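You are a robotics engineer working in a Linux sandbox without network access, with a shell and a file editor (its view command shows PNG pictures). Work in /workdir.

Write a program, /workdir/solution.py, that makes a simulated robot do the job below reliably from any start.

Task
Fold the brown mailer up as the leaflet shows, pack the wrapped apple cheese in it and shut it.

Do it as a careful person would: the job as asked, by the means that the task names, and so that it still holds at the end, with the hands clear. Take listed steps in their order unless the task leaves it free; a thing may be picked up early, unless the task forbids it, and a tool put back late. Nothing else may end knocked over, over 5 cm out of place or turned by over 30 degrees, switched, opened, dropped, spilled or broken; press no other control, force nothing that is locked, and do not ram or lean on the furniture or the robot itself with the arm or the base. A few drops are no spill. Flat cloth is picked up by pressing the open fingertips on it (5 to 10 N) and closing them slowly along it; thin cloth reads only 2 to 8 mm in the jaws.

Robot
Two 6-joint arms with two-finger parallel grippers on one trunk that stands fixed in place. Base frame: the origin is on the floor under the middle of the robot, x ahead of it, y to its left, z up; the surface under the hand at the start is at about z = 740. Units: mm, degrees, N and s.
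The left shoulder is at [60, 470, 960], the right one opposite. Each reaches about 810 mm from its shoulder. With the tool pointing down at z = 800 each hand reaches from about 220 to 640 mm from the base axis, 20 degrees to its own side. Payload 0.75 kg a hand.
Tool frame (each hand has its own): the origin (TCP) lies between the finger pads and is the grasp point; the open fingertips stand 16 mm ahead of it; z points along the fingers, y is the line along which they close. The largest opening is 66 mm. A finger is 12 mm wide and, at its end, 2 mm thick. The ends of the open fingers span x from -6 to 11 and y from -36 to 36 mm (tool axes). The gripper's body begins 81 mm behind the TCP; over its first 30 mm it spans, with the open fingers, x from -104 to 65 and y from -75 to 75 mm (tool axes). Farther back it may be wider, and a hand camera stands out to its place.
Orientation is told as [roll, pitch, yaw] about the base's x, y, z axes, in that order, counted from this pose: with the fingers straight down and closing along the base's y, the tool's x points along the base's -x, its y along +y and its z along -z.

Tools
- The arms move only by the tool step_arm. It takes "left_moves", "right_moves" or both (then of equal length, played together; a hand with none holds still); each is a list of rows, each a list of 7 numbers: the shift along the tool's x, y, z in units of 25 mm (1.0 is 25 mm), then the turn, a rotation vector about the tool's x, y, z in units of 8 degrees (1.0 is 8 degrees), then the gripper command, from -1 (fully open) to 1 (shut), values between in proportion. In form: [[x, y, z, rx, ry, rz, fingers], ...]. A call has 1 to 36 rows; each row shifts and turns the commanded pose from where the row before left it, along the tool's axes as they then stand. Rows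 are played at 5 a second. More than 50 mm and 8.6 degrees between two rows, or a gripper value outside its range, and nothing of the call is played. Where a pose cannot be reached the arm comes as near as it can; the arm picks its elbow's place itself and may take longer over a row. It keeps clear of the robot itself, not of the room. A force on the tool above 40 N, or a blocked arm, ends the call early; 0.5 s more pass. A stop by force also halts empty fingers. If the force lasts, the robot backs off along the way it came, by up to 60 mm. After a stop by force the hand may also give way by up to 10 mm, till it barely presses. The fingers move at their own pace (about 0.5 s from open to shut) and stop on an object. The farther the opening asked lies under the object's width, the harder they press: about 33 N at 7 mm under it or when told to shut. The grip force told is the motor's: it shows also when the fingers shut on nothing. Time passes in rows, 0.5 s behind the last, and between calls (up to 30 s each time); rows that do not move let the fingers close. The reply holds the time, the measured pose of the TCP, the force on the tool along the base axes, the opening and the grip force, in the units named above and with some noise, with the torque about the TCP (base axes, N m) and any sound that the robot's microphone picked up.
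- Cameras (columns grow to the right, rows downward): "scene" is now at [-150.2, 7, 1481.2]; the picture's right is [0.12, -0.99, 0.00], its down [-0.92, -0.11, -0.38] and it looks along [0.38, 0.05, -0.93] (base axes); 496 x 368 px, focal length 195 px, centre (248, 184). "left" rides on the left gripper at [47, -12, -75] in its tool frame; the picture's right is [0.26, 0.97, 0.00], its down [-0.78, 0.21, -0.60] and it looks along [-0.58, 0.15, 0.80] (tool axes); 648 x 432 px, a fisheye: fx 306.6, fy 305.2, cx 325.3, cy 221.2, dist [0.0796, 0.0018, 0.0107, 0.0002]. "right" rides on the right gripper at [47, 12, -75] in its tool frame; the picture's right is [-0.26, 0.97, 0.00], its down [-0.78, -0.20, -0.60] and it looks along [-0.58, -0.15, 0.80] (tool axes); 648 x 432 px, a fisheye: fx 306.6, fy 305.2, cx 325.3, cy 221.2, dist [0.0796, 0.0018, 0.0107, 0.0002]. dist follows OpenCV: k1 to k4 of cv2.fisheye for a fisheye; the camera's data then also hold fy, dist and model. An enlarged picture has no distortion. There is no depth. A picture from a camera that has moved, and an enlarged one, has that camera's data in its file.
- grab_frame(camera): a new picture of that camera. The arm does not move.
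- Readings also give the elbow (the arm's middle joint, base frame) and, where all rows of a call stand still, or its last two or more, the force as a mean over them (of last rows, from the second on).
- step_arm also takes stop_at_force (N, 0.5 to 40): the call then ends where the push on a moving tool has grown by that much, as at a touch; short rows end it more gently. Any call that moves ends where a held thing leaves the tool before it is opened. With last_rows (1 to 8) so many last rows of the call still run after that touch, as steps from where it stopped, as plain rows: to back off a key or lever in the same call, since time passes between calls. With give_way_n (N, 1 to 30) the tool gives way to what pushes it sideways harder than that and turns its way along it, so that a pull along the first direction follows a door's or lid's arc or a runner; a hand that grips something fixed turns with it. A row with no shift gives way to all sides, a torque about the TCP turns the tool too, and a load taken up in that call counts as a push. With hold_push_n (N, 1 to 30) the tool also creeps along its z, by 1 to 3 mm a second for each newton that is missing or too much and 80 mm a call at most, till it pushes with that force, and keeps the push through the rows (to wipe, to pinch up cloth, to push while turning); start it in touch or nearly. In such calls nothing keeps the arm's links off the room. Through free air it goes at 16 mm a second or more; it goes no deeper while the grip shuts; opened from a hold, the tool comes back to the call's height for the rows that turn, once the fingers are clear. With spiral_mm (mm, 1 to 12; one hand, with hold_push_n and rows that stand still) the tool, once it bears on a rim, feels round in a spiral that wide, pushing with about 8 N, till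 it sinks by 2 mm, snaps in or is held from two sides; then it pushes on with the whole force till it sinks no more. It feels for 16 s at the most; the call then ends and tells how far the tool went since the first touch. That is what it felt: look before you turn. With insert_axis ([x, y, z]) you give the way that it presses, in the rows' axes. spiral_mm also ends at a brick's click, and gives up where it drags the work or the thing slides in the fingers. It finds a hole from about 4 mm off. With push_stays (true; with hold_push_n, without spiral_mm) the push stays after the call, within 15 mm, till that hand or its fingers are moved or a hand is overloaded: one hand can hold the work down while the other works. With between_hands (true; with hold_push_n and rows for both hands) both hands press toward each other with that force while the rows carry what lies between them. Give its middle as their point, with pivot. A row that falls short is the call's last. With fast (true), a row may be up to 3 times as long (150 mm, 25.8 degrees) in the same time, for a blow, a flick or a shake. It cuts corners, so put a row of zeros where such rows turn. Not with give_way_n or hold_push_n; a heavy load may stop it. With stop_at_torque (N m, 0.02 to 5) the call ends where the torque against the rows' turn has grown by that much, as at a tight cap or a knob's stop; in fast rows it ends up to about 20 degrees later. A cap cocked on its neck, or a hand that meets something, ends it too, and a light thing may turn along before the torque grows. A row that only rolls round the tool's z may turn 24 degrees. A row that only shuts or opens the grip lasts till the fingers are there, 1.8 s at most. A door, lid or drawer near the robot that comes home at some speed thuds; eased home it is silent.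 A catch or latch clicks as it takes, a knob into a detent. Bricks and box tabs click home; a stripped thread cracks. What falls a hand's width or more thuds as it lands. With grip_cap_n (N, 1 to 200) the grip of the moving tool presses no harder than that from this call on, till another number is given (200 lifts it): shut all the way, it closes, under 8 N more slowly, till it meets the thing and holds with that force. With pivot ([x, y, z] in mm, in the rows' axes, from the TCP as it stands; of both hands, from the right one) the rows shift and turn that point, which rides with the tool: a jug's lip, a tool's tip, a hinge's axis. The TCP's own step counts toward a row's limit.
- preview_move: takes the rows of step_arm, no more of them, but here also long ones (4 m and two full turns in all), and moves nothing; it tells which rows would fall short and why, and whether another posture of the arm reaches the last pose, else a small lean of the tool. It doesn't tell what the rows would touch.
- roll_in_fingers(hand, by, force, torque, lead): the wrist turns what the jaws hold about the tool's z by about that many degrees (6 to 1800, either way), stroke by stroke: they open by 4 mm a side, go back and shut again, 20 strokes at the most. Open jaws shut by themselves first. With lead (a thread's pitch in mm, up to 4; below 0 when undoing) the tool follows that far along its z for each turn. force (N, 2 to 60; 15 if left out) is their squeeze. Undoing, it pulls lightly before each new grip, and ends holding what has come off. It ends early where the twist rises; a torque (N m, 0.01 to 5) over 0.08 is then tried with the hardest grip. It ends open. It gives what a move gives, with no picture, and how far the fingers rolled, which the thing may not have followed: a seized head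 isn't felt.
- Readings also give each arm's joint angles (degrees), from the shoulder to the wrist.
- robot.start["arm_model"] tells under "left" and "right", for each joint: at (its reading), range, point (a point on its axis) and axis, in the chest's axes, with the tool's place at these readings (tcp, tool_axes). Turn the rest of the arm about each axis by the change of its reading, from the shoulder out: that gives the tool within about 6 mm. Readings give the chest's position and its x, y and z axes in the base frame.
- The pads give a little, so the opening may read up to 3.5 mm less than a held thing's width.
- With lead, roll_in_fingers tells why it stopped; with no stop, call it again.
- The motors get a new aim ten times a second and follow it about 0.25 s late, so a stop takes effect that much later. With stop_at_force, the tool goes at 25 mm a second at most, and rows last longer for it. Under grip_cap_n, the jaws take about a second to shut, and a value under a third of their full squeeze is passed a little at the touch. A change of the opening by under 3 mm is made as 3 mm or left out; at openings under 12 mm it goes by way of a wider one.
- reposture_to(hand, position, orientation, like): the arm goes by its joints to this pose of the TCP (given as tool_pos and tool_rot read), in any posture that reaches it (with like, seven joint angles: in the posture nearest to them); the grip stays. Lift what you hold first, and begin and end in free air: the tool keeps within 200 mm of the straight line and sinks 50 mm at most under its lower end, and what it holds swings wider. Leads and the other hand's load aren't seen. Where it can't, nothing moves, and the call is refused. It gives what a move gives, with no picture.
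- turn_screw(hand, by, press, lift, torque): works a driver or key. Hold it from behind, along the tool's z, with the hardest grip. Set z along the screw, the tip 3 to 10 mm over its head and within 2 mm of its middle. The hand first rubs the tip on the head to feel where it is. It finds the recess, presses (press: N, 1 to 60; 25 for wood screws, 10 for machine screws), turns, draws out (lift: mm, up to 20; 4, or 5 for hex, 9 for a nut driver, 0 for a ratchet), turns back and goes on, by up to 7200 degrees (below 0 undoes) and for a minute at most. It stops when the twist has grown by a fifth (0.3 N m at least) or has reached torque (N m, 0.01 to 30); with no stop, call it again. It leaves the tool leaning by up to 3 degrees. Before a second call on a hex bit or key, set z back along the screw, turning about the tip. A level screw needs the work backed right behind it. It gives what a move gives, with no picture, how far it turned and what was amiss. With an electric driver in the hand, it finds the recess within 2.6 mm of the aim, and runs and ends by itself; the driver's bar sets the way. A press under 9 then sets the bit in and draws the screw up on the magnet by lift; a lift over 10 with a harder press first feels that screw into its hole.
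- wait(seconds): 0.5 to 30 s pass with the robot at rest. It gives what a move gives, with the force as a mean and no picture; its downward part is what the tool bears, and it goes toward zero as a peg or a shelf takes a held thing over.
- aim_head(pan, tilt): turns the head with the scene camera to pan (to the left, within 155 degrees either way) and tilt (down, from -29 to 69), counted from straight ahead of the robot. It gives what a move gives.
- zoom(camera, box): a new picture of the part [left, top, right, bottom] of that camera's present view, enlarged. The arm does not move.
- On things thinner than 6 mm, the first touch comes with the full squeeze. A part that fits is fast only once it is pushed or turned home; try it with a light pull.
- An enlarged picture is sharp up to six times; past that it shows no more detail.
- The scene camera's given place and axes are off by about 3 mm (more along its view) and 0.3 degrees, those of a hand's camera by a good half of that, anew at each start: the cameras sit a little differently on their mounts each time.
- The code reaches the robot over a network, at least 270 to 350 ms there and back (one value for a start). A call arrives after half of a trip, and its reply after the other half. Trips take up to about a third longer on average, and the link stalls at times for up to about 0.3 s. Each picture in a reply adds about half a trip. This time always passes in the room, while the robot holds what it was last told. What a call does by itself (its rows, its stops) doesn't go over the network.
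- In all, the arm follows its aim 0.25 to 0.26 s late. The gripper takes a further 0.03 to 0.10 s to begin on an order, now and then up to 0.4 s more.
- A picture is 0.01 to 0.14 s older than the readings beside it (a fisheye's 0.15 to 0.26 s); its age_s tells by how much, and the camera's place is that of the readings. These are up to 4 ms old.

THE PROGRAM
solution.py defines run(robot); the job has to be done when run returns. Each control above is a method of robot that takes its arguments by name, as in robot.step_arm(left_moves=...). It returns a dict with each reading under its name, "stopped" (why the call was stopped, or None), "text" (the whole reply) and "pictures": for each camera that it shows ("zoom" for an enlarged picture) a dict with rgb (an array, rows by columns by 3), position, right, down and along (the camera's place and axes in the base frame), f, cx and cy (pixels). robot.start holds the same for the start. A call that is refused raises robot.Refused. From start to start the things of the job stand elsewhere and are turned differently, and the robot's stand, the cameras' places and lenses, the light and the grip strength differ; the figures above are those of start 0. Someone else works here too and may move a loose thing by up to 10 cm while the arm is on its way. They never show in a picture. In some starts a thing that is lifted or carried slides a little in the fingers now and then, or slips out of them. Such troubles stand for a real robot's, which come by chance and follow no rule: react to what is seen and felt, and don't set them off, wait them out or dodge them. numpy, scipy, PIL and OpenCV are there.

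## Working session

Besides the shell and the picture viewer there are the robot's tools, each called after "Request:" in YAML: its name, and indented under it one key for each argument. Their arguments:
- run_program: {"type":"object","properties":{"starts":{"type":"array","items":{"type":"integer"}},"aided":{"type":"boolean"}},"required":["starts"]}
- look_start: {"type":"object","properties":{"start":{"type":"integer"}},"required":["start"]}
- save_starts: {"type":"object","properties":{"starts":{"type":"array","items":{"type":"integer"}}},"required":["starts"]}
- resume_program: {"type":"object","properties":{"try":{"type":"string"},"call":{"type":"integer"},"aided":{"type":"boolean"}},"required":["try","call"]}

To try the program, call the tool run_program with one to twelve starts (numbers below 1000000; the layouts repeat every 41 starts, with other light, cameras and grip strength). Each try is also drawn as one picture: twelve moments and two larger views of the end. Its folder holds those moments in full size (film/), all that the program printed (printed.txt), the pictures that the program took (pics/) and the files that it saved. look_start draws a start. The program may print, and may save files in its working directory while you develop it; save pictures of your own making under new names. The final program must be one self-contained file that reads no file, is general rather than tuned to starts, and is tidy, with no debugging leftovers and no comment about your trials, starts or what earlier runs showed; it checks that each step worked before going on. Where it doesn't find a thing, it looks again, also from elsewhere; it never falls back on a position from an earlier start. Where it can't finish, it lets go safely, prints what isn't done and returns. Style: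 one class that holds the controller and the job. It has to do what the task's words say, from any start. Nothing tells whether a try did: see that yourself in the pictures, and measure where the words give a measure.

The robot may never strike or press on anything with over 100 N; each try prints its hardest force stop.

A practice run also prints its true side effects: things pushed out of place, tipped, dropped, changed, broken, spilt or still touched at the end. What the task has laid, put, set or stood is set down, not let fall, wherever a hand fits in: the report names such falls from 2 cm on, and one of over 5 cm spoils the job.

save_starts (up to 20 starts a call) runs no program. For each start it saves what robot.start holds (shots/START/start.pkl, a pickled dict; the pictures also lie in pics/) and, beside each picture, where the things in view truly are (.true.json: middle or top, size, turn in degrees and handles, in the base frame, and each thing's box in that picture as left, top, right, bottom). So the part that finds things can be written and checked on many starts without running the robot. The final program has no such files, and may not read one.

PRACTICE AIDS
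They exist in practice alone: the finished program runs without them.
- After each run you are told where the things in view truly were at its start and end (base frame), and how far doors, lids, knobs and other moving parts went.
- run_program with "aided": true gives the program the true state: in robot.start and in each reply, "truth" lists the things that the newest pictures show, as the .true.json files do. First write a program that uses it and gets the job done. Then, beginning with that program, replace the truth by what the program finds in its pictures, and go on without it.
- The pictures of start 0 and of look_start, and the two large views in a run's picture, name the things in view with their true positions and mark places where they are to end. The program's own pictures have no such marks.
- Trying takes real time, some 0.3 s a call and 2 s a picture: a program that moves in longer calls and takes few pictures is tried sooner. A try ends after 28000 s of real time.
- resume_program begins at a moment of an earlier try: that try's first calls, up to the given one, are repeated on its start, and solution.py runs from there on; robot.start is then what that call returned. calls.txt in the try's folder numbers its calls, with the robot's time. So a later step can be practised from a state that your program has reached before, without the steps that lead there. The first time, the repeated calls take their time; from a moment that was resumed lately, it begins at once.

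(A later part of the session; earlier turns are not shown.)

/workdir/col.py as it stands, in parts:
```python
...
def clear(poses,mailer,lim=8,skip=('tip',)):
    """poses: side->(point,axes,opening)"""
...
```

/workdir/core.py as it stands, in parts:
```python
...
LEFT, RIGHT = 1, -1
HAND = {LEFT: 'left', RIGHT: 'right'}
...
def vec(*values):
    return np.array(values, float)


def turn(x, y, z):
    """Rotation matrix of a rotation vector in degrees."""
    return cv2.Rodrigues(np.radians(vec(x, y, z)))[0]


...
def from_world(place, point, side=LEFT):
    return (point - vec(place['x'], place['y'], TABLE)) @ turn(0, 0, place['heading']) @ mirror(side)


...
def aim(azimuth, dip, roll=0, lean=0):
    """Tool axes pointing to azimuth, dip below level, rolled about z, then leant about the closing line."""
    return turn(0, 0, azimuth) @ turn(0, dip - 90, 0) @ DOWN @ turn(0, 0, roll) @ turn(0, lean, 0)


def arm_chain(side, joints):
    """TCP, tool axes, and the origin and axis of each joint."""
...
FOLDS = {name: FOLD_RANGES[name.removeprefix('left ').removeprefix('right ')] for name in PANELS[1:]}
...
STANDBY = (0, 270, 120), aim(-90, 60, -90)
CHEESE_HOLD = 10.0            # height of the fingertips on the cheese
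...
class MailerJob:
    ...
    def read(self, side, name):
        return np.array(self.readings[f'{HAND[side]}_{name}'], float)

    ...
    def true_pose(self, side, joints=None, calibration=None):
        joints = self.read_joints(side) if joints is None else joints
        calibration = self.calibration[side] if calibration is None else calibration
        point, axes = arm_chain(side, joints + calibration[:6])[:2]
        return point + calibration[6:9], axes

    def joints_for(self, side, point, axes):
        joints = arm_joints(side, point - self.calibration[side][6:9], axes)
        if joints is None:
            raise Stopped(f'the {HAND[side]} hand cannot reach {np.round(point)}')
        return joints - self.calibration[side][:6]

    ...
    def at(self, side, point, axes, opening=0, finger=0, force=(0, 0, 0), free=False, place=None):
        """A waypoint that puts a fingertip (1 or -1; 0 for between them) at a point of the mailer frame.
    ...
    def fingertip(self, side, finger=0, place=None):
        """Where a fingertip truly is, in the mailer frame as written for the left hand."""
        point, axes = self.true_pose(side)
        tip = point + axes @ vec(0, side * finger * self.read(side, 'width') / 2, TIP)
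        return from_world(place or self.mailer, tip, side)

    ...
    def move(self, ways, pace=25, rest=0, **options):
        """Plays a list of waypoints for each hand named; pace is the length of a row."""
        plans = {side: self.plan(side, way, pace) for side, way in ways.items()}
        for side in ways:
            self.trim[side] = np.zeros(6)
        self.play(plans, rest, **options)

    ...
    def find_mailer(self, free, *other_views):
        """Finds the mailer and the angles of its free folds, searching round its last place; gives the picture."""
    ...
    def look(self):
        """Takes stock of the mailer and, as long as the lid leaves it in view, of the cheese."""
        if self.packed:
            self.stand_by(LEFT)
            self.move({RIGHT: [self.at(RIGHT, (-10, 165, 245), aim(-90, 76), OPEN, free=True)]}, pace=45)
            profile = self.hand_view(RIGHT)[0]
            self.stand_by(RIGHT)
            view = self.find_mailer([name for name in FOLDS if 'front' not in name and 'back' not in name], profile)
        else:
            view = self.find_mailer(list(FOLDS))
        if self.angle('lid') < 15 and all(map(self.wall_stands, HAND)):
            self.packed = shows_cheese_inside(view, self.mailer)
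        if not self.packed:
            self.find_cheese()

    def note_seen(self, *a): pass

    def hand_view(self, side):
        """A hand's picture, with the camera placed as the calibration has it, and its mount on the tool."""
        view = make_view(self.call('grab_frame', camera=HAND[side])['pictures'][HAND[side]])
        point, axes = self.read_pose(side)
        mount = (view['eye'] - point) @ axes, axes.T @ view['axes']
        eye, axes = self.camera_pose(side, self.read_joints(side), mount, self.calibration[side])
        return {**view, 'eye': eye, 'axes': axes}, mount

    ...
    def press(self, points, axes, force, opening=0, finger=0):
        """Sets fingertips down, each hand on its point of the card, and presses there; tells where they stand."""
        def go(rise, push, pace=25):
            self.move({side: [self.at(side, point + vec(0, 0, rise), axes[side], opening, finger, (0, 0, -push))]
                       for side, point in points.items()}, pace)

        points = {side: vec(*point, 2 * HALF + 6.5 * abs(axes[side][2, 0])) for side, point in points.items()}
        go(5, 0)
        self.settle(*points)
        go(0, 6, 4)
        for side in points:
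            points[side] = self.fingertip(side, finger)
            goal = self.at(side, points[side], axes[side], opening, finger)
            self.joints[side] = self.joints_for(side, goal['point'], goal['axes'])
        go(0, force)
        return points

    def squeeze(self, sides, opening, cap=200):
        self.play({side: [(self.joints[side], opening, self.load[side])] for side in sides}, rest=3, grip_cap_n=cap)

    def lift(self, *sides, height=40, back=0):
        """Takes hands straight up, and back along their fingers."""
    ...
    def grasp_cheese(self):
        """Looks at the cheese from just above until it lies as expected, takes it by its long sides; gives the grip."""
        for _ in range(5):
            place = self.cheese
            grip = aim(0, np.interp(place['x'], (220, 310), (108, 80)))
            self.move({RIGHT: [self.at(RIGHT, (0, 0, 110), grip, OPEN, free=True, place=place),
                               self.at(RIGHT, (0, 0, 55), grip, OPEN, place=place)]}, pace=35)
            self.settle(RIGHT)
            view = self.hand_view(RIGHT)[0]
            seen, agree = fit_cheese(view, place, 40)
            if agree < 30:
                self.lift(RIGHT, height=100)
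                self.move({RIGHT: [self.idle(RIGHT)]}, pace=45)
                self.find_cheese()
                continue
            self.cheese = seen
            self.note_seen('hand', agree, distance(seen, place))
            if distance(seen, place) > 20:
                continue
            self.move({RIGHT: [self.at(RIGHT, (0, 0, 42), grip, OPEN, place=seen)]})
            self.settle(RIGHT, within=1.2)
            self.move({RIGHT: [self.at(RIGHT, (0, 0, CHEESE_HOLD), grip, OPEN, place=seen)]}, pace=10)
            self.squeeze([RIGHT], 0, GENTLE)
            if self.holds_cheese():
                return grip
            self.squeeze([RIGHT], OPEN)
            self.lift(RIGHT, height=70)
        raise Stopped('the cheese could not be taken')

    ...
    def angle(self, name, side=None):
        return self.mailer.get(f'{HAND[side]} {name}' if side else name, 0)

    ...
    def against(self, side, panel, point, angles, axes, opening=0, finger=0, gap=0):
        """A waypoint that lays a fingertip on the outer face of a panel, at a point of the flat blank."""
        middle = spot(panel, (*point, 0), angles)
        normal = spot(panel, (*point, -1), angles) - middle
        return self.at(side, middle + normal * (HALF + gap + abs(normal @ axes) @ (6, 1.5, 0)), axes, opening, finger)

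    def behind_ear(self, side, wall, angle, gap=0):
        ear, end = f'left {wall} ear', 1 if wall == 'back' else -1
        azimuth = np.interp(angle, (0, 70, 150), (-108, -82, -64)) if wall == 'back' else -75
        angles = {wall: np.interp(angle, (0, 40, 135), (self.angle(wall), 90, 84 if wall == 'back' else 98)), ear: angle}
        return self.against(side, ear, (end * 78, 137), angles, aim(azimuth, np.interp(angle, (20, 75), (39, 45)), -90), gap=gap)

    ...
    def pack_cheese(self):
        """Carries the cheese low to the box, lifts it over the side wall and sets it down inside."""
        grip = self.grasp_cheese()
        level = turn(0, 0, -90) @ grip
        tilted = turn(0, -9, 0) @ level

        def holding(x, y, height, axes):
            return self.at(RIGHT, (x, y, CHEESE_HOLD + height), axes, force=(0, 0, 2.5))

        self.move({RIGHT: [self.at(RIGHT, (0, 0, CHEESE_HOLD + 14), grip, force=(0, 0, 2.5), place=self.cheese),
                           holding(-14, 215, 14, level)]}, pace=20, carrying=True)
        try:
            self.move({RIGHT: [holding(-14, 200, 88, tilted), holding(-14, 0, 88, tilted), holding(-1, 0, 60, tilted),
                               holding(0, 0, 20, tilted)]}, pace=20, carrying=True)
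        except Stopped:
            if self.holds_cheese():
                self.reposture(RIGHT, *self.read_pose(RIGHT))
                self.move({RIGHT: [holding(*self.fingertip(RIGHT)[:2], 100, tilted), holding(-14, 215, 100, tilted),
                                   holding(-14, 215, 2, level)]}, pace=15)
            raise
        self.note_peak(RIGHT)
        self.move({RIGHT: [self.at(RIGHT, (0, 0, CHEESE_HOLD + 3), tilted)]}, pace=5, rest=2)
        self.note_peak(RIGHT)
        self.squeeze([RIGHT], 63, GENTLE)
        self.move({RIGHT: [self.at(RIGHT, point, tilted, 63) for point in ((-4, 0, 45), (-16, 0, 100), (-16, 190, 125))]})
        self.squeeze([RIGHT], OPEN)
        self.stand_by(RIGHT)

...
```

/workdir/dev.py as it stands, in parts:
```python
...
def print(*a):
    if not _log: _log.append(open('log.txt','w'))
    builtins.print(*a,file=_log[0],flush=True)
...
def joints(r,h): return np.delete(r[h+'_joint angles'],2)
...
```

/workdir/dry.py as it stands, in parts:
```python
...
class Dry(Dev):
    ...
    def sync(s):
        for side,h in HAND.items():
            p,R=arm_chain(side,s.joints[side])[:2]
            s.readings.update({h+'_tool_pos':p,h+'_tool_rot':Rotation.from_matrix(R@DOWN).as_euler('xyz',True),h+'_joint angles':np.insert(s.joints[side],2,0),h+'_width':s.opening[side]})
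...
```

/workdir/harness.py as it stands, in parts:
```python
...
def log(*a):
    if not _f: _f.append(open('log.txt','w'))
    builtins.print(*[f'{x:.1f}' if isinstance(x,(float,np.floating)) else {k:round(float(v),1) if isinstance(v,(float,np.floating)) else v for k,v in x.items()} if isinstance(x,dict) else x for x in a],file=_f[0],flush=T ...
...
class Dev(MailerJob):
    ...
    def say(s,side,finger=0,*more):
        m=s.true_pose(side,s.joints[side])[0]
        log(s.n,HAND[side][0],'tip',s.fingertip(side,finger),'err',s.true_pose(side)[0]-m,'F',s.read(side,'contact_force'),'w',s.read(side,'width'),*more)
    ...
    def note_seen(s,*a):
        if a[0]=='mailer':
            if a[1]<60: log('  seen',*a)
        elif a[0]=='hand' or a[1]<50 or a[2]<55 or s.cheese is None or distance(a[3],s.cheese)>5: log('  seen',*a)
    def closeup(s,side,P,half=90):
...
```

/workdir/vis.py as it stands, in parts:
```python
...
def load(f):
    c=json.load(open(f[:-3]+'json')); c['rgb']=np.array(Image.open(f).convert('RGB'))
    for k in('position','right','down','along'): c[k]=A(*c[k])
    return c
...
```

```bash
cd /workdir && export OMP_NUM_THREADS=1; cat > t.py <<'E'
import pickle,sys,harness,dry
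from harness import *
for run,n in(('069_start3',309),('069_start5',258)):
    d=dry.Dry(0); d.__dict__.update(pickle.load(open(f'runs/{run}/snap{n}.pkl','rb'))); print(run,d.calibration[1],d.calibration[-1])
    for wall in('back','front'):
        print(wall,*[str(d.joints_for(1,*[d.behind_ear(1,wall,a)[k] for k in('point','axes')]).round().astype(int)) for a in(0,60,90,120,150)])
E
python3 t.py; python3 - <<'E'
from PIL import Image
import numpy as np
ims=[Image.open(f'/workdir/runs/069_start3/film/{n}.png').convert('RGB') for n in('08_557s','09_699s','10_813s')]
print(ims[0].size); Image.fromarray(np.hstack([np.array(i) for i in ims[1:]])).save('/workdir/pics/a.png')
E
grep -n '' runs/069_start3/calls.txt | sed -n '317,331p' | cut -d: -f2 | tr '\n' ';'
```

```text
069_start3 [-0.8 -0.4  0.4  2.   0.3 -0.7 -0.1 -2.9  0.9 -0.2  1.1 -0.4] [-0.3 -0.2 -0.5  2.  -0.6 -0.1 -2.7 -4.  -2.8 -0.6 -0.7 -2.7]
back [ 21  50  86  60  62 -37] [ 29  38 110  85  38 -43] [ 35  36 113  96  29 -43] [ 39  36 112 107  23 -44] [ 42  38 109 117  18 -46]
front [ 37  31 137 132  42 -78] [ 37  32 126 118  32 -63] [ 39  34 121 115  28 -57] [ 42  35 118 116  26 -55] [ 45  35 118 119  25 -56]
069_start5 [-0.7 -0.2  0.1  2.2  0.6 -3.  -2.3 -3.6 -0.2 -1.9  2.   0.3] [-0.4 -0.8  0.1  2.8  2.8  5.6  6.8 -3.3 -5.6  0.2 -0.7 -2.3]
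back [ 20  50  86  60  61 -34] [ 28  38 110  85  37 -40] [ 34  36 112  96  29 -39] [ 38  36 111 106  23 -40] [ 41  38 108 116  17 -42]
front [ 37  31 136 132  41 -75] [ 36  32 126 118  31 -60] [ 39  34 121 114  27 -53] [ 41  35 118 115  25 -52] [ 44  35 117 118  24 -52]
(640, 400)
317 650.0 s step_arm;318 651.6 s step_arm;319 653.2 s step_arm;320 654.9 s step_arm;321 656.5 s step_arm;322 660.4 s wait;323 662.3 s step_arm;324 664.0 s step_arm;325 667.0 s step_arm;326 668.9 s step_arm;327 670.5 s step_arm;328 672.2 s step_arm;329 673.9 s step_arm;330 675.5 s step_arm;331 679.4 s wait;
```

View /workdir/pics/a.png

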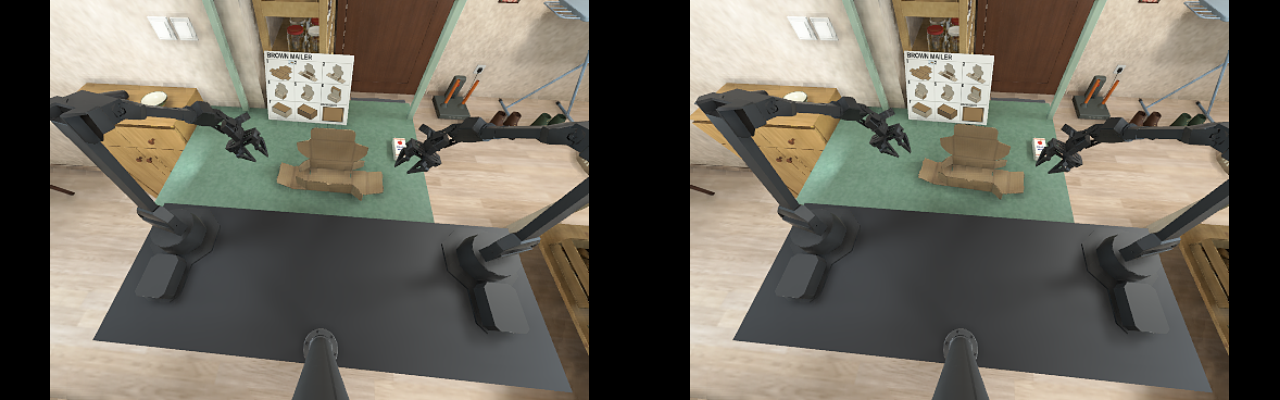

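```bash
cd /workdir && python3 - <<'E'
s=open('core.py').read()
def rep(a,b,n=1):
    global s
    assert s.count(a)==n,(s.count(a),a)
    s=s.replace(a,b)
rep("""        return self.against(side, ear, (end * 78, 137), angles,""","""        height = 78 + np.clip(self.angle('inner', side) - 15, 0, 18)
        return self.against(side, ear, (end * height, 137), angles,""")
rep("""        go(0, force)
        return points
""","""        go(0, force)
        excess = max(np.linalg.norm(self.read(side, 'contact_force')) for side in points) - 28
        self.note_seen('press', force, excess + 28)
        if excess > 1:
            go(0, force - excess)
        return points
""")
rep("""            view = self.find_mailer(list(FOLDS))
""","""            view = self.find_mailer([name for name in FOLDS if 'top' not in name or self.attempts['fold_ears', LEFT]])
""")
open('core.py','w').write(s)
h=open('harness.py').read()
h=h.replace("        elif a[0]=='hand' or","        elif a[0]=='press':\n            if a[2]>29 or a[2]<a[1]: log('  press',a[1],round(a[2]))\n        elif a[0]=='hand' or")
open('harness.py','w').write(h)
E
cat > solution.py <<'E'
import sys; sys.path.insert(0,'/workdir')
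from harness import *
@guard
def run(robot):
    d=Dev(robot,'069_start9')
    grip=d.grasp_cheese(); level = turn(0, 0, -90) @ grip; tilted = turn(0, -9, 0) @ level
    def holding(x, y, height, axes): return d.at(RIGHT, (x, y, CHEESE_HOLD + height), axes, force=(0, 0, 2.5))
    def see(tag):
        v=d.hand_view(RIGHT)[0]; t=d.truth['wrapped apple cheese']; d.say(RIGHT,0,tag,d.read(RIGHT,'grip_force'),from_world(d.mailer,vec(*t['centre']),RIGHT),t['tilt'],t['yaw'])
        pickle.dump((v,d.true_pose(RIGHT),t),open(f'held{d.n}.pkl','wb'))
    see('grasped')
    for w in (d.at(RIGHT, (0, 0, CHEESE_HOLD + 14), grip, force=(0, 0, 2.5), place=d.cheese),holding(-14, 215, 14, level),holding(-14, 200, 88, tilted),holding(-14, 160, 88, tilted),holding(-14, 80, 88, tilted),holding(-14, 0, 88, tilted)):
        d.move({RIGHT:[w]},pace=20,carrying=True); see('')
E
OMP_NUM_THREADS=1 M=6 python3 dr.py 395 "{'left inner':31,'right inner':20,'back':92,'front':95,'left front ear':-38,'right front ear':-40,'left back ear':-26,'right back ear':-26}" 395 2>&1| head -2 | cut -c1-300
```

```text
  press 18 0
fold_ears (1,) 158 rows q5min [16. 31.] |q4,q6|max [143. 114.] l.d405/left wing -1@60-68
```

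Request:
resume_program:
  try: "069_start9"
  call: 495
  aided: true

```text
start 9: the program ran to its end; ended at 1053 s after 22 calls; force stops 0; side effects: parcel cheese is still touched; picture: runs/070_start9/film.png
truly, at the start (base frame, mm): brown mailer middle [398.0, 308.0, 741.0], turned -79.0 degrees; wrapped apple cheese middle [420.0, -70.0, 756.0], turned -90.0 degrees; brown mailer inside top [402.0, 309.0, 743.0], turned -79.0 degrees; brown mailer right front ear middle [332.0, 170.0, 741.0], turned to -0.0 degrees (shut 90.0, open 0.0); brown mailer left outer wall middle [372.0, 435.0, 741.0], turned to 0.0 degrees (shut 90.0, open 0.0); brown mailer left front ear middle [284.0, 410.0, 741.0], turned to -0.0 degrees (shut 90.0, open 0.0); brown mailer left wall top middle [366.0, 470.0, 741.0], turned to 0.0 degrees (shut 90.0, open 0.0); brown mailer right inner wall middle [437.0, 113.0, 741.0], turned to 0.0 degrees (shut 90.0, open 0.0); brown mailer front wall middle [307.0, 290.0, 741.0], turned to 0.0 degrees (shut 90.0, open 0.0); brown mailer left inner wall middle [359.0, 503.0, 741.0], turned to 0.0 degrees (shut 90.0, open 0.0); brown mailer right wall top middle [431.0, 146.0, 741.0], turned to 0.0 degrees (shut 90.0, open 0.0); brown mailer left back ear middle [464.0, 446.0, 741.0], turned to 0.0 degrees (shut 90.0, open 0.0); brown mailer right outer wall middle [424.0, 181.0, 741.0], turned to 0.0 degrees (shut 90.0, open 0.0); brown mailer back wall middle [489.0, 326.0, 741.0], turned to -0.0 degrees (shut 90.0, open 0.0); brown mailer left lid wing middle [558.0, 453.0, 741.0], turned to 0.0 degrees (shut 90.0, open 0.0); brown mailer lid middle [579.0, 344.0, 741.0], turned to 0.0 degrees (shut 90.0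, open 0.0)
truly, at the end (base frame, mm): brown mailer middle [383.0, 179.0, 741.0], turned -129.0 degrees; wrapped apple cheese middle [391.0, -1.0, 851.0], turned -3.0 degrees; brown mailer inside top [387.0, 176.0, 743.0], turned -129.0 degrees; brown mailer right lid wing middle [359.0, 57.0, 865.0], turned to 1.5 degrees (shut 90.0, open 0.0); brown mailer left wall top middle [443.0, 253.0, 805.0], turned to 80.7 degrees (shut 90.0, open 0.0); brown mailer left lid wing middle [498.0, 229.0, 865.0], turned to 0.2 degrees (shut 90.0, open 0.0); brown mailer left front ear middle [416.0, 274.0, 772.0], turned to 89.6 degrees (shut 90.0, open 0.0); brown mailer left inner wall middle [441.0, 250.0, 775.0], turned to 98.6 degrees (shut 90.0, open 0.0); brown mailer left outer wall middle [445.0, 256.0, 773.0], turned to 89.6 degrees (shut 90.0, open 0.0); brown mailer left back ear middle [469.0, 232.0, 771.0], turned to 89.6 degrees (shut 90.0, open 0.0); brown mailer lid middle [429.0, 142.0, 864.0], turned to 1.5 degrees (shut 90.0, open 0.0); brown mailer right wall top middle [324.0, 105.0, 805.0], turned to 81.5 degrees (shut 90.0, open 0.0); brown mailer front wall middle [335.0, 217.0, 773.0], turned to 89.4 degrees (shut 90.0, open 0.0); brown mailer tuck flap middle [426.0, 145.0, 952.0], turned to 0.0 degrees (shut 90.0, open 0.0); brown mailer right outer wall middle [322.0, 102.0, 773.0], turned to 89.6 degrees (shut 90.0, open 0.0); brown mailer right inner wall middle [326.0, 107.0, 775.0], turned to 97.8 degrees (shut 90.0, open 0.0)
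truly, parts that move: brown mailer right front ear turns from 90 (shut) to 0 (open) degrees: -0 at the start, -67.6 to 146.7 on the way, 89.5 at the end; brown mailer left outer wall turns from 90 (shut) to 0 (open) degrees: 0 at the start, -0.5 to 90.1 on the way, 89.6 at the end; brown mailer left front ear turns from 90 (shut) to 0 (open) degrees: -0 at the start, -64.1 to 149.6 on the way, 89.6 at the end; brown mailer left wall top turns from 90 (shut) to 0 (open) degrees: 0 at the start, -3.3 to 100.8 on the way, 80.7 at the end; brown mailer right inner wall turns from 90 (shut) to 0 (open) degrees: 0 at the start, 0 to 110.2 on the way, 97.8 at the end; brown mailer front wall turns from 90 (shut) to 0 (open) degrees: 0 at the start, 0 to 157.7 on the way, 89.4 at the end; brown mailer left inner wall turns from 90 (shut) to 0 (open) degrees: 0 at the start, 0 to 106.5 on the way, 98.6 at the end; brown mailer right wall top turns from 90 (shut) to 0 (open) degrees: 0 at the start, -0.4 to 104.1 on the way, 81.5 at the end
```

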